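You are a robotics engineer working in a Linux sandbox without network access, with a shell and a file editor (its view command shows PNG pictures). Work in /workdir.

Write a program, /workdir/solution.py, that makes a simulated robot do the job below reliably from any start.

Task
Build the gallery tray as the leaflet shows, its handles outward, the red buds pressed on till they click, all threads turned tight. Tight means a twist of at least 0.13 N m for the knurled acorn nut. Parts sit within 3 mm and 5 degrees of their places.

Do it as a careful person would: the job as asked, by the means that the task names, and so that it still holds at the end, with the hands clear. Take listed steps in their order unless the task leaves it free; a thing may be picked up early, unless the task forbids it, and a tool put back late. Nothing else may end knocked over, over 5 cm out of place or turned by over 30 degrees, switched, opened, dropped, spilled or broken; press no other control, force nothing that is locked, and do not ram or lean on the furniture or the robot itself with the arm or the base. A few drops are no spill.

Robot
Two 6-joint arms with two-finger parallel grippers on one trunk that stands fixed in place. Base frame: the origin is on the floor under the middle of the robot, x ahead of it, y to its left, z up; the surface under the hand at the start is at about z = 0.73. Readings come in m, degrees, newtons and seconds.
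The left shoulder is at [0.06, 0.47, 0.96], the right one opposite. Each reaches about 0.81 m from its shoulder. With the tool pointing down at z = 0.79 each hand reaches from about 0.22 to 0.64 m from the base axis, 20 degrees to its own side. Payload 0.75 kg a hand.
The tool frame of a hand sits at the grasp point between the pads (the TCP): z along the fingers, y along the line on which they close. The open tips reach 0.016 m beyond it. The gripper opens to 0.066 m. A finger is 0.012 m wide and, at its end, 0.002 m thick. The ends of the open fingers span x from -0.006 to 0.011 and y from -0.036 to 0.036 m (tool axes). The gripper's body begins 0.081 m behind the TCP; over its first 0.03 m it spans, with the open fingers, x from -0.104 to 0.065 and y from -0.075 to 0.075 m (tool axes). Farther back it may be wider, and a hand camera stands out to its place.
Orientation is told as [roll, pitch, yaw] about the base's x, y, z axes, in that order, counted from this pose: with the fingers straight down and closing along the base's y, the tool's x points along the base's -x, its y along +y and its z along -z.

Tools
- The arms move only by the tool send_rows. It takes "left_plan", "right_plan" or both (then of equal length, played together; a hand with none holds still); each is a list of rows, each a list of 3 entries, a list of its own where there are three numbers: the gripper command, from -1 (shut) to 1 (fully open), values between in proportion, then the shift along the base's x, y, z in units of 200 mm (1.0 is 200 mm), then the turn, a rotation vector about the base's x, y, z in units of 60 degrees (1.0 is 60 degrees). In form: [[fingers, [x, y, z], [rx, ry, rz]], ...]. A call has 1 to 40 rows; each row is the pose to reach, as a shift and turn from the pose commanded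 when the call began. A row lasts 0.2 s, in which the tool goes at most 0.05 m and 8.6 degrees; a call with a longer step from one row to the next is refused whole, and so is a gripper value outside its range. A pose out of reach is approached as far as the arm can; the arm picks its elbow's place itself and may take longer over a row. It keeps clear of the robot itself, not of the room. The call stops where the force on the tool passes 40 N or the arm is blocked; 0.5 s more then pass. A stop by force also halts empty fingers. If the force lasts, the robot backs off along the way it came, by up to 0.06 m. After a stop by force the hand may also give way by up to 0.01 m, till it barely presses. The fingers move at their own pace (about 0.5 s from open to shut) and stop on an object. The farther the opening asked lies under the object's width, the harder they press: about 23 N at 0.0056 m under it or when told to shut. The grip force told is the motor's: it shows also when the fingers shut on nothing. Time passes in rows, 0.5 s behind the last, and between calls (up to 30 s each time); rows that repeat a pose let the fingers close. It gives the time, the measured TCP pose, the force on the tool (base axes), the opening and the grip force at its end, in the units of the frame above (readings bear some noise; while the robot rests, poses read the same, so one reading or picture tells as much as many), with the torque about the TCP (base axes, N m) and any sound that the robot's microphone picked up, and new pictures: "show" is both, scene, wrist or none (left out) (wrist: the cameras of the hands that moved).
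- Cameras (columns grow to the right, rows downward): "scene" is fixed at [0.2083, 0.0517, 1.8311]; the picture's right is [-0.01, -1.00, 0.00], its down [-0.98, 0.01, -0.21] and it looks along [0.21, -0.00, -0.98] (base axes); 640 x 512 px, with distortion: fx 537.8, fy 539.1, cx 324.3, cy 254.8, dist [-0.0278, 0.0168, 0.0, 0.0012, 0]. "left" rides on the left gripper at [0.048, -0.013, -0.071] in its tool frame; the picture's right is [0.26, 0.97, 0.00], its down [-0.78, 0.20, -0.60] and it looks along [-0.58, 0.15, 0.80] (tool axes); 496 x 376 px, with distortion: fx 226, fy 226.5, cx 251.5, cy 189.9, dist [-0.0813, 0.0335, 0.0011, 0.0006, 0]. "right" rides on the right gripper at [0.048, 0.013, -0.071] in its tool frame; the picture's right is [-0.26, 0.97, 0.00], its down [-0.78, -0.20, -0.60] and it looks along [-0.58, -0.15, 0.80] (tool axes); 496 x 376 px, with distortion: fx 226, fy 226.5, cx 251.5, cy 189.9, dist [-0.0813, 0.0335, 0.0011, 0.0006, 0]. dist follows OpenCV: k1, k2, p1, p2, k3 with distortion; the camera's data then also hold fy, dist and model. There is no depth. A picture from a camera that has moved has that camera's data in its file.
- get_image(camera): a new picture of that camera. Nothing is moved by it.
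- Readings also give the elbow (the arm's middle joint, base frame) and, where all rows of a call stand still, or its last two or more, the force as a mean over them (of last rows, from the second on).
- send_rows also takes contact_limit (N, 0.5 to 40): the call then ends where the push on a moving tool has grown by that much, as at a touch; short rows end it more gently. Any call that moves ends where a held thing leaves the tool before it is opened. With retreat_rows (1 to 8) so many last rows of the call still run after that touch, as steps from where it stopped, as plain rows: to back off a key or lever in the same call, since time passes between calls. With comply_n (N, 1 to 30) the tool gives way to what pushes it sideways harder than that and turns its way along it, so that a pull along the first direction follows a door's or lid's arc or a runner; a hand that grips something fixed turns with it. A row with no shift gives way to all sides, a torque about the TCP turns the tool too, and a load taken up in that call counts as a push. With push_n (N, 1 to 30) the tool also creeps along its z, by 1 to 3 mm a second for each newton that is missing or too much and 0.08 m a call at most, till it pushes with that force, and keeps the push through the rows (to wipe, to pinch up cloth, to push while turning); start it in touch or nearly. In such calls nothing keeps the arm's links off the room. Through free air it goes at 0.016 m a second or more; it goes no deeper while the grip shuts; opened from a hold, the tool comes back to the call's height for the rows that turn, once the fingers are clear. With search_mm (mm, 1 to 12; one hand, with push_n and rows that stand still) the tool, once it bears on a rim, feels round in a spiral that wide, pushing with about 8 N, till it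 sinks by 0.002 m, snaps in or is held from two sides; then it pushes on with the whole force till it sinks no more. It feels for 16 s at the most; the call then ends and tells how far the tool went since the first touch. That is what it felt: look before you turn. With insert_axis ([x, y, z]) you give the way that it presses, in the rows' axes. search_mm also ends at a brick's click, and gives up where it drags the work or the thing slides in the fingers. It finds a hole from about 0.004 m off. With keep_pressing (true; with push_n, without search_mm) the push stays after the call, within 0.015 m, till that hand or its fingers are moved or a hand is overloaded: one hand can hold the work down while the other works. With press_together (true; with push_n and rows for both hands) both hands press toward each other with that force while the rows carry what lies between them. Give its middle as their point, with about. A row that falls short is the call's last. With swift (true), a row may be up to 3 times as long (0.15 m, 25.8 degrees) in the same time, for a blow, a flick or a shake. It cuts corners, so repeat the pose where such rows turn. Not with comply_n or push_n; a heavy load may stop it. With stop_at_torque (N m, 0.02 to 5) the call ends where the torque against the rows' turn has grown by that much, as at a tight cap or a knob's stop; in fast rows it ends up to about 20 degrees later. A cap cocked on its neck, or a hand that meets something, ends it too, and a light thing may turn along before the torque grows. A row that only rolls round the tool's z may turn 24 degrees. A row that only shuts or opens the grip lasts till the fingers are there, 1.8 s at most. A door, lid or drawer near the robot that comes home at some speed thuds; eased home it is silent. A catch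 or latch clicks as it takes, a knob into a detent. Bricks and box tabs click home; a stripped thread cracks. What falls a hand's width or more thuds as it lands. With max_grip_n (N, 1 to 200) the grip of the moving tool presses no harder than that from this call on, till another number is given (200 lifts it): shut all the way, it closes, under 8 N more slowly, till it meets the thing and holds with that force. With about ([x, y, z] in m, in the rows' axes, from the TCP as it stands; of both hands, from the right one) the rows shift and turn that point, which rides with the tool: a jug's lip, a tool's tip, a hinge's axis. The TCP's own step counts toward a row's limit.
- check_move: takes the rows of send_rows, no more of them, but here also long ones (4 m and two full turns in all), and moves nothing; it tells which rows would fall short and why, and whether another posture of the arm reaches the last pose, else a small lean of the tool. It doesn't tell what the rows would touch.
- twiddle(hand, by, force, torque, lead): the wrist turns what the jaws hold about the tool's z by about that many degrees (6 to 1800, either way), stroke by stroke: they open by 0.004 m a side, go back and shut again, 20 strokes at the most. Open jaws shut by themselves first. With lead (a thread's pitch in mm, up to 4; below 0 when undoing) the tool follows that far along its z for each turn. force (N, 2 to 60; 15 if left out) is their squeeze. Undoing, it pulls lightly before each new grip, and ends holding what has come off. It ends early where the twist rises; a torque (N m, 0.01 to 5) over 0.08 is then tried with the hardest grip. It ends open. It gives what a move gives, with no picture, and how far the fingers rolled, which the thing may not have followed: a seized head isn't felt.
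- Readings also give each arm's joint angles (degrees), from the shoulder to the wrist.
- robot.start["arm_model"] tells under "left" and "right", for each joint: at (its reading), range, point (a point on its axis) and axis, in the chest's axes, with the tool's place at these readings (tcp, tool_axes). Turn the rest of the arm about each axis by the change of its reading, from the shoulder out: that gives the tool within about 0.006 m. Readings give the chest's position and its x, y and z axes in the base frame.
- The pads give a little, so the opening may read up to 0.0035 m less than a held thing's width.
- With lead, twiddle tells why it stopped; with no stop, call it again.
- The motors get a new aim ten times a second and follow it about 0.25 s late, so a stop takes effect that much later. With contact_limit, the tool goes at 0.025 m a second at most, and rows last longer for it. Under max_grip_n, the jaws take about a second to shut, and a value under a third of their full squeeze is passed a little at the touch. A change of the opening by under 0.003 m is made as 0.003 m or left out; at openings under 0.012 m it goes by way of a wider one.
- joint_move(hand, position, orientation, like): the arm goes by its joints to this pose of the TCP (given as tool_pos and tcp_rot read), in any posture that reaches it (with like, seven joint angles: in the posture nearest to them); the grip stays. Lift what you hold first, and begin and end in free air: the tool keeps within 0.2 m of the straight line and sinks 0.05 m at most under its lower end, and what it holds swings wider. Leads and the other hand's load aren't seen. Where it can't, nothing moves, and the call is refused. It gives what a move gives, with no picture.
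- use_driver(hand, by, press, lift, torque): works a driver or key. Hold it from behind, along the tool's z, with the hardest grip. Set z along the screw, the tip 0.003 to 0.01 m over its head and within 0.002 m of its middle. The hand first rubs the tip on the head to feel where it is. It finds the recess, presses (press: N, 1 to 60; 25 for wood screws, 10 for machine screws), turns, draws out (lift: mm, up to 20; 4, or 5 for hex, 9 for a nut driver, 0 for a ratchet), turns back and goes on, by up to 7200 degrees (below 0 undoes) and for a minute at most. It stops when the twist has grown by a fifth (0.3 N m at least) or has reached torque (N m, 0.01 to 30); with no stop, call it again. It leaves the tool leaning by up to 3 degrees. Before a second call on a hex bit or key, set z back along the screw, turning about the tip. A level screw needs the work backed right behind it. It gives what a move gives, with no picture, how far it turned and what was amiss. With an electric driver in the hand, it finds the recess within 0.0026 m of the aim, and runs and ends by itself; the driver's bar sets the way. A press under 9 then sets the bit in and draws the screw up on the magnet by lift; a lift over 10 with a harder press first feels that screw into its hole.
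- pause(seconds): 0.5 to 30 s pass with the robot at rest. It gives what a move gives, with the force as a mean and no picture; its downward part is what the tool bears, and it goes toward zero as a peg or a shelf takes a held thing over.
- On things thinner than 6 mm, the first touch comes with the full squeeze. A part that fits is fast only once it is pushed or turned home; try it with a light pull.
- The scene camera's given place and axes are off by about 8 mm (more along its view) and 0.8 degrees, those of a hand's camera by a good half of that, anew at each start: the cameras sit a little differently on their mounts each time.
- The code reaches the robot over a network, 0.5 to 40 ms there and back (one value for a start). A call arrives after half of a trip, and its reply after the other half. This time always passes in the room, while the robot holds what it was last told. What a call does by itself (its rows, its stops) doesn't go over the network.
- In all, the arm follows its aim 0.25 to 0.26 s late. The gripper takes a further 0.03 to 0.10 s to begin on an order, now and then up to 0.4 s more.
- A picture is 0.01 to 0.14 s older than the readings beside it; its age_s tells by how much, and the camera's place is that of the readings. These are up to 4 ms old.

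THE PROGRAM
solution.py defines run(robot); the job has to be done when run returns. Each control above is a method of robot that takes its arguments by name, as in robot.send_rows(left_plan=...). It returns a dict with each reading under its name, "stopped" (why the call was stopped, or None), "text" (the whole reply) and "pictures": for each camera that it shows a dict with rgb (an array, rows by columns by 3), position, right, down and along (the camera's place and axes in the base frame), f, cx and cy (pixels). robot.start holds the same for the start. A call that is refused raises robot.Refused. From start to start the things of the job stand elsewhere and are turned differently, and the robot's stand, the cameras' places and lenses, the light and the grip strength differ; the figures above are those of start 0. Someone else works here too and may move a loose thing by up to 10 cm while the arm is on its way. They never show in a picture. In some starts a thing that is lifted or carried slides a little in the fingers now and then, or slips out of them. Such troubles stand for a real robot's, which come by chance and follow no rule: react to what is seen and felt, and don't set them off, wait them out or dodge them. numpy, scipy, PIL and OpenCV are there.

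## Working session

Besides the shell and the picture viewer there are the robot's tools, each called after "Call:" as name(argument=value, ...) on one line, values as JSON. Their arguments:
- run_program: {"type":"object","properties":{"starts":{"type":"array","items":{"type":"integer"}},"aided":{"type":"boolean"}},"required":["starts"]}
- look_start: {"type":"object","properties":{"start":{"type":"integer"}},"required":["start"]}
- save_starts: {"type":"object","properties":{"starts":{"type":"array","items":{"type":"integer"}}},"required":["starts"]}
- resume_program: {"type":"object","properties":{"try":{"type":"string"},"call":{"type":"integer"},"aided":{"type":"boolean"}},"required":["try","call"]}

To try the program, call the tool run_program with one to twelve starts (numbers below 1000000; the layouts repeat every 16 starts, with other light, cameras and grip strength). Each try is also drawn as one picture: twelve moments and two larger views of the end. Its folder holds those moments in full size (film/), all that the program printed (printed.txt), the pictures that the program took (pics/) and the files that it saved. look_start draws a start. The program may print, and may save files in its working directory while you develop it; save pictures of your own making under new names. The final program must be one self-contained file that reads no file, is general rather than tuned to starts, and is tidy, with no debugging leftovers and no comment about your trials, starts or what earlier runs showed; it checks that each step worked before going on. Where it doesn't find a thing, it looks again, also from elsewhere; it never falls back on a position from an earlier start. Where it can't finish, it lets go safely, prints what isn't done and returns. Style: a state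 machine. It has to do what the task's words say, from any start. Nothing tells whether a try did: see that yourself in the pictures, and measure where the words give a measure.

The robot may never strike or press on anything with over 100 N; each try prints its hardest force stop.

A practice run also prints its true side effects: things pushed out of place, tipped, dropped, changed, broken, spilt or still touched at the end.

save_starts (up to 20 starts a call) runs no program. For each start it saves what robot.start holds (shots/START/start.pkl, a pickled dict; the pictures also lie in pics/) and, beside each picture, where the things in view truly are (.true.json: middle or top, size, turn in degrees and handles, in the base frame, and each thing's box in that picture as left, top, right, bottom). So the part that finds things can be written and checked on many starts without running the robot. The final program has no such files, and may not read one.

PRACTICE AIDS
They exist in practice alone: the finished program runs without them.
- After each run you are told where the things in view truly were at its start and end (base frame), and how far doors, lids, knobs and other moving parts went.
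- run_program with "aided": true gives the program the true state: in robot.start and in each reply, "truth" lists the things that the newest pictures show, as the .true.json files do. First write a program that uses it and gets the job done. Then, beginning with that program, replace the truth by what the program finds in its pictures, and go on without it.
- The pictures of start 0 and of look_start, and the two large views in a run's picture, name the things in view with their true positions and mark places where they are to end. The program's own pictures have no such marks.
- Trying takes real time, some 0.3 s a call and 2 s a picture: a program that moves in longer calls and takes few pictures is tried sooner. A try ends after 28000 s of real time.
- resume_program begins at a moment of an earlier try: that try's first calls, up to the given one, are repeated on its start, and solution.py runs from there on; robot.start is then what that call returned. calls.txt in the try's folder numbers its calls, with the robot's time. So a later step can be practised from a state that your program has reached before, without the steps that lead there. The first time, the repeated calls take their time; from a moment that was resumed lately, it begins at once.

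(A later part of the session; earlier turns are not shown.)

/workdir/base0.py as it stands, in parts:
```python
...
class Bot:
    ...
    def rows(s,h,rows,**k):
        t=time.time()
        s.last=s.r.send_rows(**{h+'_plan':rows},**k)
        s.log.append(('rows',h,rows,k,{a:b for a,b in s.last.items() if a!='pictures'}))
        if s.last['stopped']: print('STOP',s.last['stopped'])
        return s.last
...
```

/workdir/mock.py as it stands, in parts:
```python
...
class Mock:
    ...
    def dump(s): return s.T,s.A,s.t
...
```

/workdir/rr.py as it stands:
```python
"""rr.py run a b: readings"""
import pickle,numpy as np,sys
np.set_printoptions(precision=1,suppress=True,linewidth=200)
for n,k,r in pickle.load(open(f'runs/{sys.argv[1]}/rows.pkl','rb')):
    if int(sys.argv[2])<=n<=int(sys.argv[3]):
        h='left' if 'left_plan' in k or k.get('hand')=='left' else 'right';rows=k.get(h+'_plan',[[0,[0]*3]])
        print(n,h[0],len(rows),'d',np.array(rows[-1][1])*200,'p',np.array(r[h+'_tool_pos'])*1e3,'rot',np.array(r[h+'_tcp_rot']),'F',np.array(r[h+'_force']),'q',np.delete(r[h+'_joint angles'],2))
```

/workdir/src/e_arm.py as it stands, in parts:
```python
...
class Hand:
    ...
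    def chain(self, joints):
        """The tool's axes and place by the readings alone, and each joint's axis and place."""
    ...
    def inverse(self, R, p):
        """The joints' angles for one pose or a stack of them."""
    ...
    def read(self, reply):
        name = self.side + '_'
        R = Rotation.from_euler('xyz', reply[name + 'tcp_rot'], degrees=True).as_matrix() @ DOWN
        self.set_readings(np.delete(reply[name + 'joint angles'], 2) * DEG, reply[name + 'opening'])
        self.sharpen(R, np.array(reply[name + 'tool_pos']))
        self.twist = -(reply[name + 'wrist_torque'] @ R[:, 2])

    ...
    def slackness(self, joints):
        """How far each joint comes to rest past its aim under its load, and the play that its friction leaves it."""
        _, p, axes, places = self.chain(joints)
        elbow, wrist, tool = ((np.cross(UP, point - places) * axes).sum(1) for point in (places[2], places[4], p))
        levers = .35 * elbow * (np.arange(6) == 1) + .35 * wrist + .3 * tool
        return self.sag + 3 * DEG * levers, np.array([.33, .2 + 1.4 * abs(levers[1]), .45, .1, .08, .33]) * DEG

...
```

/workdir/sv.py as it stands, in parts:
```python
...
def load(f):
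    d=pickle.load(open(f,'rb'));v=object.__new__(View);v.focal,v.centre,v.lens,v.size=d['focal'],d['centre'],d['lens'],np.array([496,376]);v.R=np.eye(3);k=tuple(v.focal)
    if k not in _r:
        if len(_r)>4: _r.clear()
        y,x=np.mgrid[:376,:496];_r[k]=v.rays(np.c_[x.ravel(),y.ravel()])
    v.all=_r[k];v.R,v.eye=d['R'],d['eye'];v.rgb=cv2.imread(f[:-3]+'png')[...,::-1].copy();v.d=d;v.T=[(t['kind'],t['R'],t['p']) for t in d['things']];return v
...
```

```bash
cd /workdir; ./trc runs/035_start41 520 578 160 | grep -v " find \|free_h\|let_go\| pick " | sed 's/  */ /g; s/\[ /[/g' | cut -c1-150; python rr.py 035_start41 544 562
```

```text
 520 785.4 roll -316 q6 158 twist -0.078 op 24.5 [464.1 232.4 829. ]
 521 786.4 go l 1 [467.1 233.1 828.7] miss [-0.2 1. -1. ] [0. 0.1 -0.1] T op24.5 Fz1 q [30 34 85 -1 63 158]
 522 787.3 fingers [] -> 16.6
 523 791.9 roll 316 q6 -157 twist 0.115 op 16.6 [467.6 233.9 826.9]
 524 792.8 fingers [0.0245] -> 24.5
 525 796.4 roll -315 q6 157 twist -0.068 op 24.5 [468.8 232.3 827.9]
 526 797.3 go l 1 [467.1 233.1 828.7] miss [-0.2 0.2 0.6] [-0. -0. 0.] T op24.5 Fz-2 q [30 34 85 -1 63 158]
 527 798.2 fingers [] -> 16.9
 528 802.8 roll 316 q6 -157 twist 0.037 op 16.9 [467.3 233.9 828.8]
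 529 803.7 fingers [0.0245] -> 25.0
 530 807.1 roll -316 q6 157 twist -0.060 op 25.0 [465.4 234.8 828.9]
 531 808.0 go l 1 [467.1 233.1 828.7] miss [-1.1 1.4 -0.7] [0. 0.1 -0.2] T op25.0 Fz1 q [30 34 86 -1 63 158]
 532 809.0 fingers [] -> 17.0
 533 814.3 roll 316 q6 -157 twist 0.033 op 17.0 [466.2 233.7 827.3]
 534 815.2 fingers [0.0245] -> 25.0
 535 818.6 roll -315 q6 157 twist -0.072 op 25.0 [466.2 229.9 827.9]
 536 819.5 go l 1 [467.1 233.1 828.7] miss [-0.6 -0.1 1.7] [0. -0.3 -0.1] T op25.0 Fz-1 q [30 34 85 -2 63 158]
 537 820.5 fingers [] -> 17.6
 538 823.2 !! stopped in row 5 (left hand): the torque grew by the amount asked; the commanded pose is now the measured one []
 538 823.2 roll 316 q6 58 twist -0.210 op 17.2 [466.7 234.7 830.5]
 539 824.4 roll 8 q6 52 twist 0.253 op 17.2 [466.2 234.4 830.5]
 540 825.1 leave [seat-nut[-112 45]]
 541 826.4 fingers [0.0242] -> 24.1
 542 827.9 go l 1 [466.5 233.1 871.6] miss [3.9 -2. 10. ] [-0.7 -1.1 0.8] op24.1 Fz-3 q [30 29 82 -1 69 53]
 543 827.9 look l 543 plat:0.74/171 rail:0.75/335/s22 fram:0.33/20X hand:0.48/132X nut:0.42/46X | frame[-0.1 0.9 0. ]t0/0
 543 827.9 ===== nut
 543 827.9 transfer [[nut@[288 114 745],nut@[406 -218 748],nut@[283 -357 739]]]
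 543 827.9 grasp [nut@[406 -218 748],[left,right]]
 544 832.2 go l 1 [310. 460. 950.] miss [0.7 -2.8 8.1] [-1.1 -0.6 0.7] op24.1 Fz1 q [3 -15 126 0 72 1]
 546 840.6 go r 2 [386.6 -218.7 778.7] miss [0.7 -2.8 1.9] [-1.1 2.6 -0.5] op31.3 Fz3 q [51 26 127 -91 30 -47]
 547 840.6 look r 547 | 
 548 842.3 go r 1 [385.5 -212.8 780.6] miss [-0.5 -3.9 0.8] [-1.1 3. -0.8] op31.3 Fz3 q [52 27 126 -87 31 -49]
 549 842.3 look r 549 | 
 550 843.8 go r 1 [385.5 -212.8 780.8] miss [-0.9 -4.2 0.5] [-1.3 3. -0.6] op31.3 Fz1 q [52 27 126 -87 32 -49]
 551 845.1 go r 1 [385.5 -212.8 760.4] miss [-3.5 -6.4 0.1] [-1.6 3.2 -0.7] op31.3 Fz3 q [53 30 126 -92 32 -43]
 552 846.3 go r 1 [385.5 -212.8 760.4] miss [-3.4 -5.9 0. ] [-1.7 3.2 -0.5] op31.3 Fz3 q [53 30 126 -92 32 -43]
 557 851.0 line_up 28.7 [-20.3 -20.3 0. ] h-0.3
 559 853.3 sink 755.4 miss 3.7 off [-27.5 -25.1 -0.3] op31.3 Fz9
 560 854.3 fingers [] -> 0.0
 561 855.2 fingers [0.0312] -> 28.4
 561 855.2 SETBACK the fingers did not close on the nut
 562 856.1 fingers [0.0354] -> 31.9
 563 858.1 go r 1 [362. -253.9 829.3] miss [0.1 -1.4 1.9] [-1.3 2.4 -0.7] op35.4 Fz-4 q [45 17 117 -27 48 -128]
 563 858.1 ===== nut
 563 858.1 transfer [[nut@[288 114 745],nut@[405 -213 750],nut@[283 -357 739]]]
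 563 858.1 grasp [nut@[283 -357 739],[left,right]]
 564 865.1 go r 3 [286.1 -367.5 776.5] miss [-2.6 0.7 7.4] [1.7 2.2 -0.2] op31.4 Fz2 q [1 18 139 44 46 -147]
 565 865.1 look r 565 fing*:0.41/45X | 
 566 866.8 go r 1 [287. -367.1 777.4] miss [-7.4 1.6 5.6] [1.5 3.2 -0.3] op31.4 Fz3 q [1 18 139 43 46 -146]
 567 868.4 go r 1 [287. -367.1 756.8] miss [-2.2 0.9 7.2] [1.3 2.4 -0.1] op31.4 Fz3 q [1 22 138 45 43 -150]
 568 869.5 go r 1 [287. -367.1 756.8] miss [-3.2 1.3 7. ] [1.3 2.6 -0.2] op31.4 Fz0 q [1 22 138 45 43 -150]
 573 874.4 line_up 41.9 [-41.1 -7.9 0. ] h26.4
 575 878.5 sink 751.8 miss 1.1 off [-73.1 1. 2.7] op31.4 Fz2
 576 879.5 fingers [] -> 0.0
 577 880.4 fingers [0.0312] -> 31.0
 577 880.4 SETBACK the fingers did not close on the nut
 578 881.4 fingers [0.038] -> 38.0
544 l 10 d [-166.8  230.6   60.4] p [308.9 458.5 958.7] rot [ 0.3  2.7 -1.9] F [ 4.4 -1.1  0.6] q [  2.8 -15.3 126.2  -0.2  71.9   1. ]
545 r 26 d [ 83.1 131.  -79.6] p [ 398.5 -251.9  879.9] rot [ -7.9  37.8 158.4] F [0.8 0.1 1.4] q [ 47.8   9.2 125.3 -58.7  37.6 -67.6]
546 r 10 d [ -4.1  31.2 -95.7] p [ 389.  -220.1  782.3] rot [   2.3   39.9 -176.9] F [-2.4 -2.4  3. ] q [ 51.4  26.2 127.  -91.2  30.4 -47.2]
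548 r 3 d [-2.3  9.7  2.1] p [ 388.1 -215.1  782.9] rot [   2.4   39.8 -178.3] F [-1.8 -4.1  2.9] q [ 52.4  26.6 125.6 -87.   31.5 -49.4]
550 r 2 d [-3.8 -5.4 -3. ] p [ 387.8 -215.4  782.8] rot [   2.6   39.9 -178.2] F [1.9 1.2 1.4] q [ 52.4  26.6 125.7 -87.1  31.7 -49.4]
551 r 4 d [ -0.3  -0.3 -20.3] p [ 385.2 -217.4  761.9] rot [   2.9   39.7 -178.1] F [-0.3 -0.3  3. ] q [ 52.6  30.2 125.6 -92.1  31.7 -43.2]
552 r 3 d [0. 0. 0.] p [ 385.3 -216.9  761.8] rot [   2.9   39.7 -177.8] F [ 0.5 -0.2  3.1] q [ 52.6  30.2 125.6 -92.3  31.7 -43.2]
553 r 2 d [-3.  -0.4  4.1] p [ 376.5 -222.2  757.5] rot [   6.6   36.  -174.1] F [-1.4 -1.3 -3.7] q [ 52.5  29.8 125.5 -84.8  30.4 -53.2]
554 r 2 d [ -3.9 -10.1  -6.3] p [ 375.1 -226.4  757.6] rot [   8.3   31.9 -171.8] F [ 0.7  2.1 -0.8] q [ 51.1  28.8 124.7 -75.6  28.5 -65.7]
555 r 2 d [-2.4 -2.4  0.4] p [ 373.5 -230.2  758.2] rot [   9.7   28.2 -169.3] F [ 1.1  0.  -0.2] q [ 49.9  28.1 123.9 -66.7  27.6 -78. ]
556 r 2 d [-2.  -1.7  1.1] p [ 371.6 -232.3  758.6] rot [  10.8   24.4 -166.6] F [ 0.6 -0.2  0.6] q [ 48.7  27.6 122.9 -57.5  27.3 -90.9]
557 r 2 d [-1.3 -1.3  0.9] p [ 370.2 -233.6  759. ] rot [  11.5   21.1 -164.2] F [ 0.7  0.2 -1. ] q [  47.8   27.4  121.7  -49.7   27.9 -101.9]
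558 r 3 d [-4.6 -6.1 -4.7] p [ 366.  -236.2  759.2] rot [  12.3   18.1 -164.4] F [-2.5 -1.6  3.2] q [  47.6   27.4  120.6  -42.7   30.2 -109.1]
559 r 3 d [-5.6 -4.  -3.2] p [ 363.7 -238.1  759.6] rot [  12.9   15.4 -164.7] F [-1.1 -0.6  8.8] q [  47.2   27.7  119.1  -37.2   32.7 -114.8]
560 r 1 d [0 0 0] p [ 361.3 -239.1  756.3] rot [  13.1   14.6 -164.6] F [-0.1  0.5  2.6] q [  47.2   28.1  119.1  -36.5   32.8 -115.6]
561 r 1 d [0 0 0] p [ 364.4 -253.1  759.3] rot [  14.8   14.1 -165.7] F [-6.  -9.3 20.3] q [  46.    27.5  119.6  -37.1   34.6 -115.3]
562 r 1 d [0 0 0] p [ 364.7 -254.6  759.8] rot [  15.1   14.1 -165.7] F [ -8.  -12.1  23.9] q [  45.9   27.4  119.7  -37.2   34.8 -115.3]
```

```bash
cd /workdir; cat > /tmp/a.py <<'E'
import pickle,numpy as np,sys
np.set_printoptions(precision=1,suppress=True,linewidth=200)
for run in sys.argv[1:]:
  L=pickle.load(open(f'runs/{run}/rows.pkl','rb'))
  for i,(n,k,r) in enumerate(L):
    if r['stopped'] and i+2<len(L):
        o='right' if 'left_plan' in k else 'left'
        print(run,n,o,r['stopped'][:70],[ (np.array(L[j][2][o+'_tool_pos'])*1e3-np.array(L[i-1][2][o+'_tool_pos'])*1e3) for j in (i,i+1,i+2)],np.array(L[i+2][2][o+'_tcp_rot'])-L[i-1][2][o+'_tcp_rot'])
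E
python /tmp/a.py 035_start41 035_start38 035_start39 035_start37 2>&1 | sed 's/array//g' | cut -c1-220 | head -24; tail -3 v/w5.log
```

```text
035_start41 289 left stopped in row 4 (right hand): the held thing left the tool; the comma [([-0.2,  0.1,  0. ]), ([-0.2,  0.1,  0. ]), ([-0.2,  0.1,  0. ])] [0.  0.  0.1]
035_start41 305 left stopped in row 4 (right hand): the held thing left the tool; the comma [([0., 0., 0.]), ([0., 0., 0.]), ([0., 0., 0.])] [ 0.  -0.1  0. ]
035_start41 320 left stopped in row 4 (right hand): the held thing left the tool; the comma [([0., 0., 0.]), ([0., 0., 0.]), ([0., 0., 0.])] [-0.1  0.   0. ]
035_start41 538 right stopped in row 5 (left hand): the torque grew by the amount asked; the [([0., 0., 0.]), ([0., 0., 0.]), ([0., 0., 0.])] [0. 0. 0.]
035_start41 648 right stopped in row 25 (left hand): the held thing left the tool; the comma [([0.4, 0.3, 0.2]), ([0.4, 0.3, 0.2]), ([0.3, 0.3, 0.1])] [ 0.  -0.2  0. ]
035_start41 671 left stopped in row 2 (right hand): the force on the tool passed its limit  [([0., 0., 0.]), ([0., 0., 0.]), ([0., 0., 0.])] [ 0.   0.  -0.1]
035_start41 676 left stopped in row 2 (right hand): the force on the tool passed its limit  [([0., 0., 0.]), ([ 0. , -0.1,  0. ]), ([ 0. , -0.1, -0.1])] [0. 0. 0.]
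035_start41 679 left stopped in row 3 (right hand): the force on the tool passed its limit  [([0., 0., 0.]), ([-0.1, -0.1,  0. ]), ([-0.1, -0.1,  0. ])] [ 0.  -0.1  0. ]
035_start38 497 right stopped in row 14 (left hand): the torque grew by the amount asked; th [([0., 0., 0.]), ([0., 0., 0.]), ([0. , 0.1, 0. ])] [0. 0. 0.]
035_start38 627 right stopped in row 8 (left hand): the held thing left the tool; the comman [([0., 0., 0.]), ([0., 0., 0.]), ([0., 0., 0.])] [0. 0. 0.]
035_start38 634 right stopped in row 1 (left hand): the force on the tool passed its limit a [([ 0. , -0.1,  0. ]), ([0., 0., 0.]), ([0., 0., 0.])] [0. 0. 0.]
035_start38 760 right stopped in row 9 (left hand): the torque grew by the amount asked; the [([0., 0., 0.]), ([0., 0., 0.]), ([0., 0., 0.])] [0. 0. 0.]
035_start37 110 right stopped in row 3 (left hand): the held thing left the tool; the comman [([0., 0., 0.]), ([0., 0., 0.]), ([0. , 0. , 0.1])] [0. 0. 0.]
035_start37 188 right stopped in row 5 (left hand): the held thing left the tool; the comman [([0. , 0. , 0.1]), ([0. , 0. , 0.1]), ([0.1, 0. , 0.1])] [ 0.  -0.1  0. ]
035_start37 367 left stopped in row 8 (right hand): the held thing left the tool; the comma [([-0.1,  0.1,  0. ]), ([-0.1,  0.1,  0. ]), ([-0.1,  0.1, -0.1])] [0. 0. 0.]
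035_start37 382 left stopped in row 3 (right hand): the held thing left the tool; the comma [([0., 0., 0.]), ([0. , 0.1, 0. ]), ([0. , 0.1, 0. ])] [ 0.  -0.1  0. ]
035_start37 422 right stopped in row 6 (left hand): the held thing left the tool; the comman [([0.5, 0.1, 0. ]), ([ 0.5,  0.1, -0.1]), ([ 0.4,  0.1, -0.1])] [ 0.1 -0.2 -0.1]
035_start37 484 right stopped in row 6 (left hand): the held thing left the tool; the comman [([0., 0., 0.]), ([0., 0., 0.]), ([0., 0., 0.])] [0. 0. 0.]
035_start37 708 right stopped in row 13 (left hand): the held thing left the tool; the comma [([0., 0., 0.]), ([0., 0., 0.]), ([0., 0., 0.])] [0. 0. 0.]
2873 [635, 282, 377, 127, 155]
319 0.05 [0.5144 0.8082] 234 [120  51  40  24]
```

```bash
cd /workdir; cat > rr.py <<'E'
"""rr.py run a b: readings"""
import pickle,numpy as np,sys
np.set_printoptions(precision=1,suppress=True,linewidth=200)
for n,k,r in pickle.load(open(f'runs/{sys.argv[1]}/rows.pkl','rb')):
    if int(sys.argv[2])<=n<=int(sys.argv[3]):
        h='left' if 'left_plan' in k or k.get('hand')=='left' else 'right';rows=k.get(h+'_plan',[[0,[0]*3,[0]*3]])
        print(f"{n} {h[0]} {len(rows)} d {np.array(rows[-1][1])*200} r {np.array(rows[-1][2])*60} p {np.array(r[h+'_tool_pos'])*1e3} rot {np.array(r[h+'_tcp_rot'])} F {np.array(r[h+'_force']).round()} q {np.delete(r[h+'_joint angles'],2)}".replace('  ',' ').replace('  ',' ').replace('[ ','['))
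E
python rr.py 035_start41 545 556; cat > /tmp/b.py <<'E'
import pickle,numpy as np,sys
from scipy.spatial.transform import Rotation as Ro
np.set_printoptions(precision=1,suppress=True,linewidth=200)
L=pickle.load(open(f'runs/{sys.argv[1]}/rows.pkl','rb'));C={}
for n,k,r in L:
    h='left' if 'left_plan' in k or k.get('hand')=='left' else 'right'
    Rm=Ro.from_euler('xyz',r[h+'_tcp_rot'],degrees=True);pm=np.array(r[h+'_tool_pos'])
    if 'position' in k: C[h]=Ro.from_euler('xyz',k['orientation'],degrees=True),np.array(k['position'])
    elif r['stopped']: C[h]=Rm,pm;print(n,h,'stop')
    else:
        row=k[h+'_plan'][-1];C[h]=Ro.from_rotvec(np.array(row[2])*np.pi/3)*C[h][0],C[h][1]+np.array(row[1])*.2
    if h==sys.argv[2] and int(sys.argv[3])<=n<=int(sys.argv[4]) and (n%int(sys.argv[5])==0): print(n,(pm-C[h][1])*1e3,(Rm*C[h][0].inv()).as_rotvec(degrees=True),np.delete(r[h+'_joint angles'],2).round())
E
python /tmp/b.py 035_start41 right 255 560 2
```

```text
545 r 26 d [83.1 131. -79.6] r [-55.4 -1.7 152.4] p [398.5 -251.9 879.9] rot [-7.9 37.8 158.4] F [1. 0. 1.] q [47.8 9.2 125.3 -58.7 37.6 -67.6]
546 r 10 d [-4.1 31.2 -95.7] r [-7.6 -1.2 17. ] p [389. -220.1 782.3] rot [2.3 39.9 -176.9] F [-2. -2. 3.] q [51.4 26.2 127. -91.2 30.4 -47.2]
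548 r 3 d [-2.3 9.7 2.1] r [0. -0.4 -0.6] p [388.1 -215.1 782.9] rot [2.4 39.8 -178.3] F [-2. -4. 3.] q [52.4 26.6 125.6 -87. 31.5 -49.4]
550 r 2 d [-3.8 -5.4 -3. ] r [-0.7 0.5 -0.2] p [387.8 -215.4 782.8] rot [2.6 39.9 -178.2] F [2. 1. 1.] q [52.4 26.6 125.7 -87.1 31.7 -49.4]
551 r 4 d [-0.3 -0.3 -20.3] r [0. -0. 0.] p [385.2 -217.4 761.9] rot [2.9 39.7 -178.1] F [-0. -0. 3.] q [52.6 30.2 125.6 -92.1 31.7 -43.2]
552 r 3 d [0. 0. 0.] r [0. 0. 0.] p [385.3 -216.9 761.8] rot [2.9 39.7 -177.8] F [0. -0. 3.] q [52.6 30.2 125.6 -92.3 31.7 -43.2]
553 r 2 d [-3. -0.4 4.1] r [-2.4 2.8 1.4] p [376.5 -222.2 757.5] rot [6.6 36. -174.1] F [-1. -1. -4.] q [52.5 29.8 125.5 -84.8 30.4 -53.2]
554 r 2 d [-3.9 -10.1 -6.3] r [-2.6 4.5 1.2] p [375.1 -226.4 757.6] rot [8.3 31.9 -171.8] F [1. 2. -1.] q [51.1 28.8 124.7 -75.6 28.5 -65.7]
555 r 2 d [-2.4 -2.4 0.4] r [-1.8 3.7 2. ] p [373.5 -230.2 758.2] rot [9.7 28.2 -169.3] F [1. 0. -0.] q [49.9 28.1 123.9 -66.7 27.6 -78. ]
556 r 2 d [-2. -1.7 1.1] r [-1.7 3.2 2.4] p [371.6 -232.3 758.6] rot [10.8 24.4 -166.6] F [1. -0. 1.] q [48.7 27.6 122.9 -57.5 27.3 -90.9]
280 [-3.6  0.  -4.9] [-0.2  0.4 -0.1] [13. 42. 78. -1. 60. 12.]
282 [-10.    1.9 -10.3] [-0.3  1.5 -0. ] [13. 43. 78. -1. 60. 12.]
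284 [ -8.3   1.8 -13. ] [-0.4  1.7  0.3] [13. 45. 77. -1. 58. 12.]
286 [-5.2 -1.2 -7.2] [-0.4  0.9  0.1] [13. 46. 77. -1. 58. 12.]
289 right stop
290 [0.7 0.7 0.1] [ 0.1 -0.2 -0.1] [13. 38. 74. -0. 69. 11.]
292 [ 2.  -4.1  0.2] [-1.3 -0.2  0. ] [20. 50. 44.  9. 91. 64.]
294 [3.2 1.6 6.8] [ 0.2 -0.9 -0.3] [14. 42. 77. -0. 60. 11.]
296 [-1.  -2.5  2. ] [-0.  -0.1 -0. ] [14. 43. 77. -1. 60. 11.]
298 [ 2.4 -2.2  6.7] [ 0.1 -1.  -0.1] [14. 45. 77. -1. 58. 11.]
300 [1.9 1.1 7. ] [ 0.2 -1.  -0.1] [14. 45. 77. -1. 57. 11.]
302 [2.2 1.1 6.9] [ 0.2 -1.1 -0.1] [14. 46. 78. -1. 57. 11.]
305 right stop
306 [-0.7  0.8  0.1] [ 0.3  0.2 -0.1] [13. 38. 75.  0. 67. 10.]
308 [ 0.9 -3.  -0.5] [-1.2  0.1  0.1] [20. 51. 44.  9. 91. 64.]
310 [3.4 2.3 6.1] [ 0.5 -0.6 -0.5] [14. 43. 77. -0. 61. 11.]
312 [-1.5 -2.1  2.6] [ 0.4  0.  -0.2] [14. 43. 77. -1. 61. 11.]
314 [-0.5 -2.9 -1.5] [ 0.1  0.4 -0.5] [14. 45. 77. -1. 58. 11.]
316 [1.9 1.3 6.2] [ 0.4 -0.8 -0.2] [14. 46. 77. -1. 57. 11.]
318 [ -8.9   2.7 -15. ] [-0.5  1.9  0. ] [14. 40. 77. -0. 62. 10.]
320 right stop
320 [0. 0. 0.] [0. 0. 0.] [14. 37. 75. -0. 67. 10.]
322 [ -1.6   1.  -11.9] [-0.   1.5 -0.1] [14. 34. 70. -0. 75. 10.]
328 [1.3 1.9 6.1] [ 0.5 -0.9 -0.2] [14. 51. 65.  0. 71. 10.]
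330 [-2.2  0.8 -3.5] [ 0.1  0.2 -0.2] [14. 51. 66.  0. 71. 10.]
332 [-1.   0.7  3. ] [ 0.2 -0.  -0.1] [14. 52. 66.  0. 71. 10.]
334 [ -7.8   0.6 -16. ] [-0.6  1.8  0.2] [13. 47. 66.  1. 76.  9.]
336 [-4.3  1.1 -0.9] [-0.4  0.4 -0.1] [13. 48. 64.  2. 76.  9.]
338 [1.7 0.1 3.9] [ 0.1 -0.5 -0.5] [13. 52. 66.  2. 72.  8.]
340 [ 1.  -0.2  7.4] [ 0.3 -0.5 -0.3] [13. 52. 66.  2. 71.  8.]
346 [ 1.  -2.3  4.6] [ 0.3 -0.5 -0. ] [14. 51. 65. -0. 73. 10.]
348 [-2.9  3.8 -5.1] [0.1 0.2 0.3] [14. 51. 65.  0. 72. 10.]
350 [1.6 1.1 6.1] [ 0.3 -0.9 -0. ] [14. 52. 65. -0. 72. 10.]
352 [1.1 1.2 4.1] [ 0.2 -0.6  0.1] [14. 52. 65. -0. 72. 10.]
356 [ 1.7 -2.2  2.3] [-2.3 -0.2 -0.6] [ 52.  49.  63.   6.  65. 108.]
358 [  1.5  -6.9 -23.2] [-4.4  1.6 -0.1] [ 52.  46.  56.   4.  78. 110.]
362 [-2.3 -2.2  1.7] [-1.8 -0.5 -0.5] [41. 59. 53.  8. 68. 66.]
364 [ -0.7  -5.5 -15.6] [-2.1  0.3 -0.2] [41. 56. 52.  6. 72. 68.]
366 [4.6 5.3 7.4] [ 0.2 -0.9 -0.1] [ 20. -13. 124.  -1.  69.  20.]
378 [ 5.9  1.1 -1.4] [-0.1  0.8 -0.3] [63. 42. 37. -2. 64.  2.]
402 [5.8 4.9 5.8] [ 0.2 -0.8  0.9] [ 20. -12. 124.  -1.  69.  19.]
430 [ 4.2  3.2 10.2] [-0.2 -1.3  0.2] [ 23.  16. 123. -10.  34.  40.]
432 [-2.6  0.7  6.1] [-0.5 -0.5 -0. ] [ 23.  17. 123.  -9.  34.  39.]
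434 [-0.5  0.5  2.8] [-0.3 -0.2  0.1] [ 22.  22. 124. -10.  26.  41.]
436 [ 3.1  1.5 10.3] [ 0.2 -1.3 -0. ] [ 22.  24. 125. -11.  26.  41.]
438 [2.4 0.4 6.3] [ 0.1 -0.8  0.5] [64. 57. 52. -8. 66. 49.]
440 [ 3.3 -6.2 -1.5] [-0.8 -0.4  0.2] [64. 57. 52. -7. 66. 49.]
442 [ 4.6 -5.7  1.7] [-0.7 -0.5 -0.5] [64. 59. 52. -7. 64. 50.]
444 [ -0.9  -7.  -19.2] [-1.9 -0.  -0.2] [64. 56. 51. -8. 68. 50.]
446 [4.4 2.1 7.3] [ 0.  -0.8 -0.2] [ 20. -13. 124.   0.  69.  19.]
538 left stop
546 [ 0.3 -0.3  6.5] [-1.   2.1  0. ] [ 51.  26. 127. -91.  30. -47.]
548 [ 1.7 -5.   5. ] [-1.1  2.7 -0.8] [ 52.  27. 126. -87.  32. -49.]
550 [5.2 0.1 7.9] [-0.5  2.  -0.6] [ 52.  27. 126. -87.  32. -49.]
552 [ 3.  -1.2  7.2] [-0.8  2.2 -0.4] [ 53.  30. 126. -92.  32. -43.]
554 [-0.3 -0.2  5.3] [-1.   2.2 -0.3] [ 51.  29. 125. -76.  28. -66.]
556 [ 0.6 -2.   4.7] [-1.2  2.1 -0.7] [ 49.  28. 123. -58.  27. -91.]
558 [0.8 1.4 9.1] [-0.7  1.5 -0.4] [  48.   27.  121.  -43.   30. -109.]
560 [1.7 2.6 9.4] [-0.5  1.6 -0.3] [  47.   28.  119.  -36.   33. -116.]
648 left stop
671 right stop
676 right stop
679 right stop
```

```bash
cd /workdir; ls runs | tr '\n' ' ' | cut -c1-900; cat > sg.py <<'E'
import pickle,numpy as np,sys,glob,os
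from scipy.spatial.transform import Rotation as Ro
import core
from core import *
np.set_printoptions(precision=2,suppress=True,linewidth=200)
class H(Hand):
    def __init__(s,side): s.side,s.sign=side,-1 if side=='left' else 1;s.shoulder=np.array([.06,-s.sign*.47,.96]);s.sag=np.zeros(6)
HS={s:H(s) for s in('left','right')}
D=[]
for f in sorted(glob.glob('runs/03[2-9]*/rows.pkl')):
    C={};prev={};other={'left':0,'right':0};own=dict(other)
    for n,k,r in pickle.load(open(f,'rb')):
        h='left' if 'left_plan' in k or k.get('hand')=='left' else 'right';hd=HS[h]
        Rm=Ro.from_euler('xyz',r[h+'_tcp_rot'],degrees=True);pm=np.array(r[h+'_tool_pos']);q=np.delete(r[h+'_joint angles'],2)*DEG
        if 'position' in k: C[h]=Ro.from_euler('xyz',k['orientation'],degrees=True),np.array(k['position']);continue
        if h not in C: break
        if r['stopped']: C[h]=Rm,pm;other['left' if h=='right' else 'right']+=1;other[h]=0;own[h]+=1;continue
        rows=k[h+'_plan'];old=C[h];at=lambda row:(Ro.from_rotvec(np.array(row[2])*np.pi/3)*old[0],old[1]+np.array(row[1])*.2)
        C[h]=at(rows[-1])
        inv=lambda c:hd.inverse(c[0].as_matrix()@DOWN,c[1])
        w=lambda a:(a+np.pi)%(2*np.pi)-np.pi
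        if len(rows)>=5 and r[h+'_opening']>.02 and r[h+'_finger_force']<1 and pm[2]>.775 and pm[0]>.3 and np.allclose(rows[-1][1],0)==False:
            qa=inv(C[h]);mv=w(qa-inv(at(rows[-5])))
            R,p,axes,places=hd.chain(q)
            lev=lambda pt:(np.cross(UP,pt-places)*axes).sum(1)
            D.append(dict(run=f[5:16],n=n,h=h,q=q,e=w(q-qa),mv=mv,other=other[h],own=own[h],F=np.array([lev(places[2]),lev(places[4]),lev(p)]+[axes@np.cross(UP,R[:,i]) for i in (0,1)])))
pickle.dump(D,open('v/sg.pkl','wb'))
G=[d for d in D if not d['other'] and not d['own']];print(len(D),len(G))
for j in range(6):
    g=[d for d in G if abs(d['mv'][j])>.3*DEG and d['q'][4]>20*DEG]
    cols={0:[],1:[0,1,2,3],2:[1,2,3],3:[2,3,4],4:[2,3,4],5:[3,4]}[j]
    X=np.array([[*d['F'][cols,j],np.sign(d['mv'][j]),1] for d in g]);y=np.array([d['e'][j] for d in g])/DEG;wt=np.ones(len(y))
    for _ in range(8): c=np.linalg.lstsq(X*wt[:,None],y*wt,rcond=None)[0];res=y-X@c;wt=1/np.sqrt(1+(res/.3)**2)
    cur=np.array([(lambda s:s[0][j]-np.sign(d['mv'][j])*s[1][j])(HS[d['h']].slackness(d['q'])) for d in g])/DEG
    print(j+1,len(g),cols,c,'res %.2f p95 %.2f'%(np.median(abs(res)),np.percentile(abs(res),95)),'| current %.2f %.2f'%(np.median(abs(y-cur)),np.percentile(abs(y-cur),95)))
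E
python sg.py
```

```text
002_start1 003_start0 004_start16 004_start17 004_start18 004_start19 005_start20 005_start21 005_start22 005_start23 005_start24 005_start25 005_start26 005_start27 005_start28 005_start29 005_start30 005_start31 006_start0 007_start0 008_start0 009_start0 010_start16 011_start16 012_start16 013_start16 014_start16 015_start16 016_start16 017_start16 018_start16 019_start16 020_start16 021_start16 022_start16 024_start32 025_start32 026_start48 026_start49 026_start50 026_start52 026_start54 026_start60 031_start49 032_start16 032_start17 032_start22 032_start23 032_start24 032_start25 033_start16 034_start16 035_start37 035_start38 035_start39 035_start40 035_start41 035_start42 
1074 870
1 585 [] [-0.29  0.01] res 0.10 p95 1.12 | current 0.10 1.15
2 853 [0, 1, 2, 3] [ 3.33  0.53  0.06 -0.02 -0.72  0.16] res 0.16 p95 10.47 | current 0.13 10.38
3 845 [1, 2, 3] [ 1.21  0.7   0.01 -0.43  0.01] res 0.20 p95 5.33 | current 0.21 5.32
4 565 [2, 3, 4] [ 2.36 -0.07 -0.02 -0.13 -0.  ] res 0.12 p95 2.31 | current 0.14 2.31
5 843 [2, 3, 4] [ 1.2  -0.   -0.04 -0.11  0.03] res 0.17 p95 14.62 | current 0.17 14.63
6 687 [3, 4] [ 0.76  0.03 -0.37 -0.05] res 0.19 p95 3.57 | current 0.20 3.55
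```

```bash
cd /workdir; cat > sg2.py <<'E'
import pickle,numpy as np,itertools
from core import *
np.set_printoptions(precision=1,suppress=True,linewidth=200)
class H(Hand):
    def __init__(s,side): s.side,s.sign=side,-1 if side=='left' else 1;s.shoulder=np.array([.06,-s.sign*.47,.96]);s.sag=np.zeros(6)
HS={s:H(s) for s in('left','right')}
D=pickle.load(open('v/sg.pkl','rb'))
for key,g in itertools.groupby(sorted(D,key=lambda d:(d['run'],d['h'],d['n'])),key=lambda d:(d['run'],d['h'],d['own'],d['other'])):
    g=list(g)
    if len(g)<3 or key[0]<'035': continue
    r=np.array([d['e']-(lambda s:s[0]-np.clip(d['mv']/(.3*DEG),-1,1)*s[1])(HS[d['h']].slackness(d['q'])) for d in g])/DEG
    print(key[0][-2:],key[1][0],key[2:],len(g),g[0]['n'],'med',np.median(r,0),'mad',np.median(abs(r),0),'max',abs(r).max(0))
E
python sg2.py
```

```text
37 l (0, 0) 20 3 med [-0.  -0.   0.1 -0.   0.1 -0.1] mad [0.1 0.1 0.1 0.1 0.1 0.2] max [0.3 0.3 0.4 0.4 0.3 0.5]
37 l (1, 0) 4 113 med [-0.4 -0.3 -0.8  0.8  0.4 -0.8] mad [0.4 0.3 0.8 0.8 0.4 0.8] max [0.6 0.7 1.3 1.8 0.6 1.6]
37 l (2, 0) 16 191 med [ 0.4 -0.5 -0.6 -0.7  0.6  0.5] mad [0.5 0.8 0.6 0.7 0.6 0.6] max [1.3 1.4 3.  1.5 3.2 2. ]
37 l (3, 0) 6 425 med [ 0.6 -2.  -0.  -0.4  1.1  0.4] mad [0.7 2.  0.3 1.1 1.1 1.2] max [1.5 2.8 3.  1.5 2.1 2.5]
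37 l (4, 0) 19 510 med [-0.1 -0.1 -0.3 -0.   0.3 -0.1] mad [0.2 0.3 0.5 0.4 0.4 0.3] max [5.6 2.1 2.1 1.6 1.7 2.3]
37 l (5, 0) 6 711 med [-0.4  0.5 -2.9  1.3  3.2 -0.7] mad [0.4 0.5 2.9 1.3 3.2 0.7] max [0.7 2.1 5.6 1.7 5.8 0.8]
37 r (0, 0) 10 4 med [ 0.   0.1 -0.2  0.1  0.1 -0.1] mad [0.1 0.1 0.3 0.1 0.2 0.2] max [0.4 0.5 1.  0.5 0.4 0.8]
37 r (2, 0) 4 385 med [ 0.1 -1.  -0.7 -0.5  0.2  0.1] mad [0.2 1.  0.8 0.5 0.5 0.3] max [0.3 1.4 1.8 1.  1.  0.5]
37 r (2, 2) 7 488 med [-0.1 -1.  -0.4 -0.3 -0.1  0.4] mad [0.2 1.  0.4 1.  0.3 1. ] max [1.1 1.3 0.9 2.1 0.6 1.9]
38 l (0, 0) 41 3 med [-0.1  0.   0.1  0.  -0.  -0. ] mad [0.1 0.1 0.1 0.1 0.1 0.3] max [0.3 0.4 0.6 0.4 0.6 0.5]
38 l (1, 0) 17 501 med [-0.7 -0.3 -1.9  1.5  1.8 -1.1] mad [0.7 0.5 1.9 1.6 1.8 1.2] max [1.  1.  3.3 1.9 4.4 1.9]
38 l (2, 0) 3 630 med [ 0.1  0.8 -3.4 -0.5  4.   0.8] mad [0.1 0.9 3.4 0.5 4.  0.8] max [0.2 1.9 3.9 0.5 6.3 0.9]
38 l (3, 0) 6 639 med [ 0.  -0.8 -0.6  0.9  0.3 -0.1] mad [0.3 0.8 0.6 0.9 0.3 0.2] max [0.9 2.3 0.8 1.5 0.8 1.9]
38 l (4, 0) 3 767 med [-0.1 -0.3 -0.6  0.5  0.   0.5] mad [0.5 0.3 0.6 0.5 0.1 0.5] max [0.5 0.5 0.7 0.5 0.2 1.2]
38 r (0, 0) 22 4 med [-0.   0.   0.   0.  -0.  -0.1] mad [0.1 0.1 0.1 0.2 0.1 0.2] max [0.4 0.2 0.4 0.6 0.3 0.8]
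38 r (0, 1) 3 505 med [-0.2  0.2 -0.1  0.4  0.7 -0.3] mad [0.2 0.2 0.1 0.6 0.7 0.6] max [0.2 0.3 0.8 0.9 0.7 0.7]
38 r (0, 3) 3 653 med [-0.2 -0.1  0.3  0.4 -0.4 -0.8] mad [0.2 0.1 0.3 0.4 0.4 0.8] max [0.3 0.1 0.4 0.4 0.6 1. ]
38 r (0, 4) 15 778 med [-0.  -0.2  0.6  0.1 -0.6 -0.7] mad [0.1 0.2 0.6 0.2 0.6 0.7] max [0.3 0.6 1.4 0.3 1.4 0.9]
39 l (0, 0) 75 3 med [-0.   0.3 -0.3 -0.1  0.1  0.3] mad [0.2 0.5 0.4 0.2 0.4 0.4] max [1.4 3.  4.7 2.  2.8 2.6]
39 r (0, 0) 49 4 med [ 0.  0.  0.  0.  0. -0.] mad [0.1 0.1 0.3 0.1 0.2 0.2] max [0.3 0.5 1.  0.8 0.6 0.8]
40 l (0, 0) 15 3 med [ 0. -0. -0.  0. -0.  0.] mad [0.1 0.1 0.3 0.1 0.2 0.2] max [0.2 0.3 0.5 0.5 0.5 0.4]
40 l (1, 0) 13 144 med [-0.7 -0.4 -1.2  1.2  1.  -1.2] mad [0.7 0.5 1.2 1.3 1.  1.5] max [1.3 0.8 2.6 2.2 3.  2.7]
40 r (0, 0) 9 4 med [-0.1  0.   0.   0.1  0.  -0.2] mad [0.1 0.1 0.1 0.1 0.2 0.2] max [0.2 0.2 0.6 0.3 0.3 0.4]
41 l (0, 0) 35 3 med [ 0.   0.   0.  -0.   0.1  0. ] mad [0.1 0.1 0.2 0.1 0.2 0.2] max [0.4 0.4 0.9 0.5 0.7 0.7]
41 l (0, 3) 10 367 med [ 0.   0.1 -0.1 -0.   0.  -0.1] mad [0.  0.1 0.2 0.1 0.2 0.1] max [0.4 0.6 1.1 0.4 0.6 0.5]
41 l (1, 0) 5 542 med [ 0.  -1.  -0.2 -0.4 -0.1  0.9] mad [0.1 1.  0.4 0.7 0.3 0.9] max [0.3 1.5 1.2 1.3 1.4 1.5]
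41 r (0, 0) 10 4 med [-0.  -0.2  0.2  0.  -0.1 -0.1] mad [0.1 0.2 0.3 0.1 0.2 0.2] max [0.3 0.3 0.8 0.3 0.7 0.5]
41 r (3, 0) 10 323 med [ 0.2 -1.  -1.4 -0.1  0.6  0.2] mad [0.2 1.  1.4 0.5 0.6 0.4] max [0.5 1.6 4.5 1.4 1.9 1.3]
41 r (3, 1) 11 545 med [-0.5 -0.9 -2.2  3.3  2.9 -3.6] mad [0.5 0.9 2.2 3.3 2.9 3.6] max [ 1.1  2.1  2.9 19.2  4.4 18.8]
42 l (0, 0) 43 3 med [ 0.   0.1 -0.   0.   0.   0. ] mad [0.1 0.1 0.2 0.1 0.1 0.2] max [0.3 0.9 0.9 0.6 0.5 0.7]
42 r (0, 0) 17 4 med [-0.   0.   0.1  0.1 -0.1 -0.1] mad [0.1 0.1 0.1 0.1 0.2 0.2] max [0.3 0.4 0.7 0.3 0.7 0.3]
```

```bash
cd /workdir; cat > sg3.py <<'E'
exec(open('sg2.py').read().split('for key')[0]);import sys
for d in D:
    if d['run']==sys.argv[1] and d['h']==sys.argv[2] and int(sys.argv[3])<=d['n']<=int(sys.argv[4]): print(d['n'],(d['e']-(lambda s:s[0]-np.clip(d['mv']/(.3*DEG),-1,1)*s[1])(HS[d['h']].slackness(d['q'])))/DEG,(d['q']/DEG).round())
E
python sg3.py 035_start39 left 180 330; head -3 runs/035_start39/calls.txt; grep -c . runs/035_start39/calls.txt
```

```text
195 [-0.1  0.3 -0.2 -0.1  0.2 -0.1] [  32.   30.   85.   -0.   66. -120.]
197 [-0.3  0.2 -0.2 -0.1 -0.1 -0.3] [  38.   27.  105.   -0.   49. -114.]
216 [-0.1  0.2 -0.4 -0.1  0.3 -0.1] [  20.   18.  105.   -0.   59. -102.]
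218 [-0.1  0.1  0.  -0.4 -0.2  0. ] [ 32.  20. 118.  -1.  44. -89.]
239 [ 0.1 -0.2  0.1 -0.2 -0.  -0.1] [  4.  18. 104.  -2.  60. -87.]
241 [-0.2 -0.2  0.5  0.1 -0.4 -0. ] [  51.   38.   85.   -1.   59. -130.]
261 [ 0.  -0.3  0.5 -0.1 -0.2 -0.1] [  27.   45.   57.   -1.   79. -139.]
263 [-0.1 -0.1 -0.3  0.1  0.4 -0.3] [ 48.   7. 113. -14.  60. -95.]
265 [-0.3 -0.5 -0.1  1.1  0.2 -1. ] [ 52.  20. 131. -54.  27. -73.]
282 [-0.4  1.4 -0.5  2.  -0.1 -1.2] [  21.   23.  134.   77.   45. -148.]
302 [-0.7  1.4 -1.4 -0.1  0.6  0.5] [ 60.  36. 107. -37.  75. 146.]
303 [-0.   1.6 -1.7 -0.2  1.1  1.1] [ 39.  20. 123.   1.  41. 112.]
306 [-0.3  1.4 -1.3 -0.5  0.6  1.2] [ 39.  10. 120.   1.  56. 112.]
307 [-0.2  2.  -1.4 -0.3  0.5  1. ] [ 29.   2. 122.  13.  52. 125.]
309 [-0.4  1.2 -1.   0.4  1.   0.4] [ 40.  15. 103.  10.  56. 138.]
311 [-0.4  1.8 -1.4  0.8  0.4  0.2] [  9.   5. 118.   9.  50. 152.]
313 [-0.1  1.6 -2.2  0.4  1.7  0.4] [ 20.  28.  82.   7.  63. 150.]
315 [-0.1  1.5 -2.1  0.   1.7  1. ] [ 48.  33.  74.  10.  68. 132.]
317 [-0.3  1.5 -1.7  0.4  1.1  0.5] [  5.  24.  90.   8.  60. 150.]
319 [ 0.2  1.6 -1.9  0.4  1.2  1. ] [ 10.  21. 102. -18.  78. 136.]
321 [-0.3  1.6 -2.1  0.7  1.4  0.3] [ 27.  35.  75.  12.  51. 153.]
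323 [-0.2  2.6 -3.9  0.4  2.   1. ] [ 17.  47.  48.   8.  77. 148.]
325 [-0.3  1.8 -2.6 -0.1  1.8  0.7] [ 46.  44.  58.  21.  64. 126.]
327 [-0.2  0.3 -0.3  0.4 -1.1  1.1] [ 12.  32.  78. -21.  75. -61.]
330 [-0.3  1.1 -1.7  1.2 -0.  -0.1] [  14.   42.   61.  -22.   67. -116.]
1 1.6 s joint_move
2 3.0 s joint_move
3 4.7 s send_rows
418
```

```bash
cd /workdir; ./trc runs/035_start39 262 301 160 | grep -v " find \|free_h\|let_go\| pick \|add " | sed 's/  */ /g; s/\[ /[/g' | cut -c1-130; python /tmp/b.py 035_start39 left 263 302 1 | awk 'NR%2==1'
```

```text
 262 441.6 look l 262 plat:0.88/179 rail:0.90/37 fram:0.78/17 | frame[1.1 0.6 -0. ]t0/0
 262 441.6 ===== baluster
 262 441.6 search [[314.8 235.7 733.6],[-0. -0. -1000.]]
 263 443.9 go l 1 [326.8 225.3 900.1] miss [1. -2.2 3. ] [-0.2 -0.1 -0. ] op65.7 Fz-0 q [49 7 113 -14 60 -95]
 264 443.9 look l 264 plat:0.93/125 | 
 264 443.9 search -> True
 264 443.9 transfer [[baluster@[323 320 739],baluster@[317 239 738]]]
 264 443.9 grasp [baluster@[317 239 738],[left,right]]
 265 449.1 go l 2 [323.1 239.4 771.1] miss [1.2 -0.4 1.9] [-0.4 0.1 0.6] op29.7 Fz14 q [52 21 131 -54 27 -73]
 266 449.1 look l 266 | 
 267 451.5 go l 1 [323.5 239.6 750.8] miss [3.4 -3.2 0.2] [-0.7 -0.4 0.5] op29.7 Fz4 q [52 25 130 -63 25 -64]
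 268 452.3 go l 1 [323.5 239.6 750.8] miss [3.5 -3.2 -0.3] [-0.6 -0.5 0.4] op29.7 Fz-2 q [52 25 130 -64 25 -64]
 273 456.9 line_up 3.1 [2.9 1. 0. ] h5.5
 274 458.1 sink 745.8 miss 0.4 off [5. 0. 0.6] op29.4 Fz12
 275 459.0 fingers [] -> 14.5
 275 459.0 put_down [left]
 276 465.7 go l 3 [303.2 246.5 776.8] miss [-1.7 -6.5 -1.6] [-1.5 0.4 0.2] op14.5 Fz2 q [20 25 134 77 44 -150]
 277 465.7 look l 277 plat:0.18/24X balu*:0.31/49X | baluster[0.8 -1.7 -1. ]t164/23
 278 467.3 go l 1 [303.1 246.5 775.7] miss [-0.1 -6.3 -0.8] [-1.6 0.4 0.7] op14.5 Fz-2 q [20 25 134 77 43 -150]
 279 468.7 go l 1 [303.1 246.5 758.8] miss [-1.3 -6.6 -2.5] [-1.7 0.5 0.4] op14.5 Fz3 q [20 29 134 80 43 -155]
 280 470.2 go l 1 [303.1 246.5 752.8] miss [0.2 -7.2 2.8] [-1.7 0.3 0.9] T op14.5 Fz1 q [21 29 134 81 43 -155]
 281 471.1 !! None ['heard: thud']
 281 471.1 fingers [0.0245] -> 24.4
 282 472.7 !! None ['heard: thud']
 282 472.7 go l 1 [303.6 239.5 790.5] miss [-2.2 -6.6 -3.2] [-1.5 0.8 0.3] op24.4 Fz-4 q [21 23 134 77 45 -148]
 282 472.7 ===== baluster
 282 472.7 grasp [baluster@[302 232 730],[left]]
 283 478.9 go l 3 [299.2 232.5 788.2] miss [-5.7 -1.7 -4.6] [-0.1 2. 0.1] op30.4 Fz2 q [44 20 122 2 41 -154]
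 284 478.9 forget [baluster@[302 232 730]]
 284 478.9 look l 284 fing*:0.42/55X balu:0.33/36X balu:0.00/85X | 
 284 478.9 SETBACK the baluster is not where it was
 285 479.9 fingers [0.0374] -> 37.6
 286 481.8 go l 1 [291.5 232. 851.7] miss [-5.5 -2.6 -5.4] [-0.3 2.1 0.3] op37.6 Fz-3 q [44 12 119 4 54 -154]
 286 481.8 ===== baluster
 286 481.8 transfer [[baluster@[323 320 738]]]
 286 481.8 grasp [baluster@[323 320 738],[left,right]]
 287 486.9 go l 3 [329.3 320.4 771.8] miss [0.4 -0.3 -4.4] [-0.3 0.6 0.5] op30.4 Fz2 q [38 16 143 -79 17 -64]
 288 486.9 look l 288 fing*:0.20/53X hand:0.44/228X | 
 289 489.1 go l 1 [328.5 320.4 767.5] miss [3.1 -0.5 -0.9] [-0.6 0.2 0.3] op30.4 Fz3 q [41 18 145 -107 22 -34]
 290 490.4 go l 1 [328.5 320.4 750.2] miss [2.9 1.8 -0.5] [-0.6 -0.2 0.4] op30.4 Fz4 q [41 22 146 -117 24 -23]
 291 491.4 go l 1 [328.5 320.4 750.2] miss [2.9 1.4 -0.3] [-0.4 -0.4 0.2] op30.4 Fz-6 q [41 22 146 -117 25 -23]
 292 492.3 line_up 1.2 [1. -0.7 0. ] h5.3
 293 493.4 sink 745.2 miss -0.5 off [3.3 -2.4 -0.5] op30.7 Fz7
 294 494.4 fingers [] -> 14.5
 294 494.4 put_down [left]
 296 505.3 go l 3 [320.3 255.6 776.1] miss [-4.1 0.3 -0.9] [1.4 0.7 1. ] op14.5 Fz2 q [59 36 110 -38 69 146]
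 297 505.3 look l 297 plat:0.17/70X fram:0.28/43X balu*:0.53/57 | frame[1.2 0.6 -0. ]t0/0 baluster[1.8 0. 0.2]t160/18
 298 506.7 go l 1 [319.6 254.2 776.6] miss [-4.9 -1.2 -2.1] [1.6 1. 0.8] op14.5 Fz3 q [60 38 107 -38 73 147]
 299 508.1 go l 1 [319.6 254.2 758. ] miss [-5.2 2.7 -2.4] [2.1 0.9 1. ] op14.5 Fz2 q [60 41 107 -39 71 149]
 300 509.6 go l 1 [319.6 254.2 752. ] miss [-4.3 0.8 3.1] [1.4 0.5 1.2] T op14.5 Fz0 q [60 41 107 -39 70 150]
 301 510.6 fingers [0.0245] -> 24.4
263 [ 0.4  2.4 -6.6] [1.1 1.1 0. ] [ 48.   8. 113. -14.  60. -95.]
267 [ 1.4  4.8 -2.2] [0.2 0.2 0.8] [ 52.  25. 130. -63.  25. -64.]
269 [ 3.4  3.3 -5.7] [0.1 0.3 0.8] [ 52.  26. 130. -64.  26. -63.]
271 [ 5.3  5.1 -5.7] [-0.1  0.2  1.1] [ 53.  26. 130. -65.  27. -63.]
273 [ 7.   6.2 -5.8] [-0.8  0.6  1.5] [ 53.  26. 129. -65.  28. -63.]
275 [ 6.1 -1.1 -1.6] [-1.4  0.3  0.9] [ 53.  27. 129. -64.  28. -63.]
278 [ -0.2   0.3 -10. ] [-0.1  1.2  1.1] [  20.   25.  134.   77.   43. -150.]
280 [-0.2 -0.5 -6.5] [-0.3  1.2  1.3] [  20.   29.  134.   81.   43. -155.]
282 [  4.7   1.6 -11.6] [-0.1  1.   1.5] [  21.   23.  134.   77.   45. -148.]
285 [ 2.1  0.9 -5.9] [0.  1.2 1.1] [  44.   20.  122.    2.   41. -154.]
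287 [-0.9  1.8 -6.7] [-0.7  1.2  0.4] [ 38.  16. 143. -79.  17. -64.]
290 [ 7.6  1.5 -3.1] [-1.4  0.4  1.1] [  41.   22.  146. -117.   24.  -23.]
292 [ 3.1  2.3 -6.5] [-0.9  1.   0.7] [  41.   22.  146. -120.   25.  -21.]
294 [ 4.4  5.8 -4.5] [-0.8  0.6  1.7] [  40.   23.  146. -121.   25.  -20.]
296 [-0.1  2.5 -6. ] [1.2 0.4 1.1] [ 59.  36. 110. -38.  69. 146.]
299 [ 1.9 -0.3 -6.5] [1.1 0.1 1. ] [ 60.  41. 107. -39.  71. 149.]
301 [ 0.6  1.6 -8.1] [1.5 0.3 1.2] [ 60.  41. 107. -39.  70. 150.]
```

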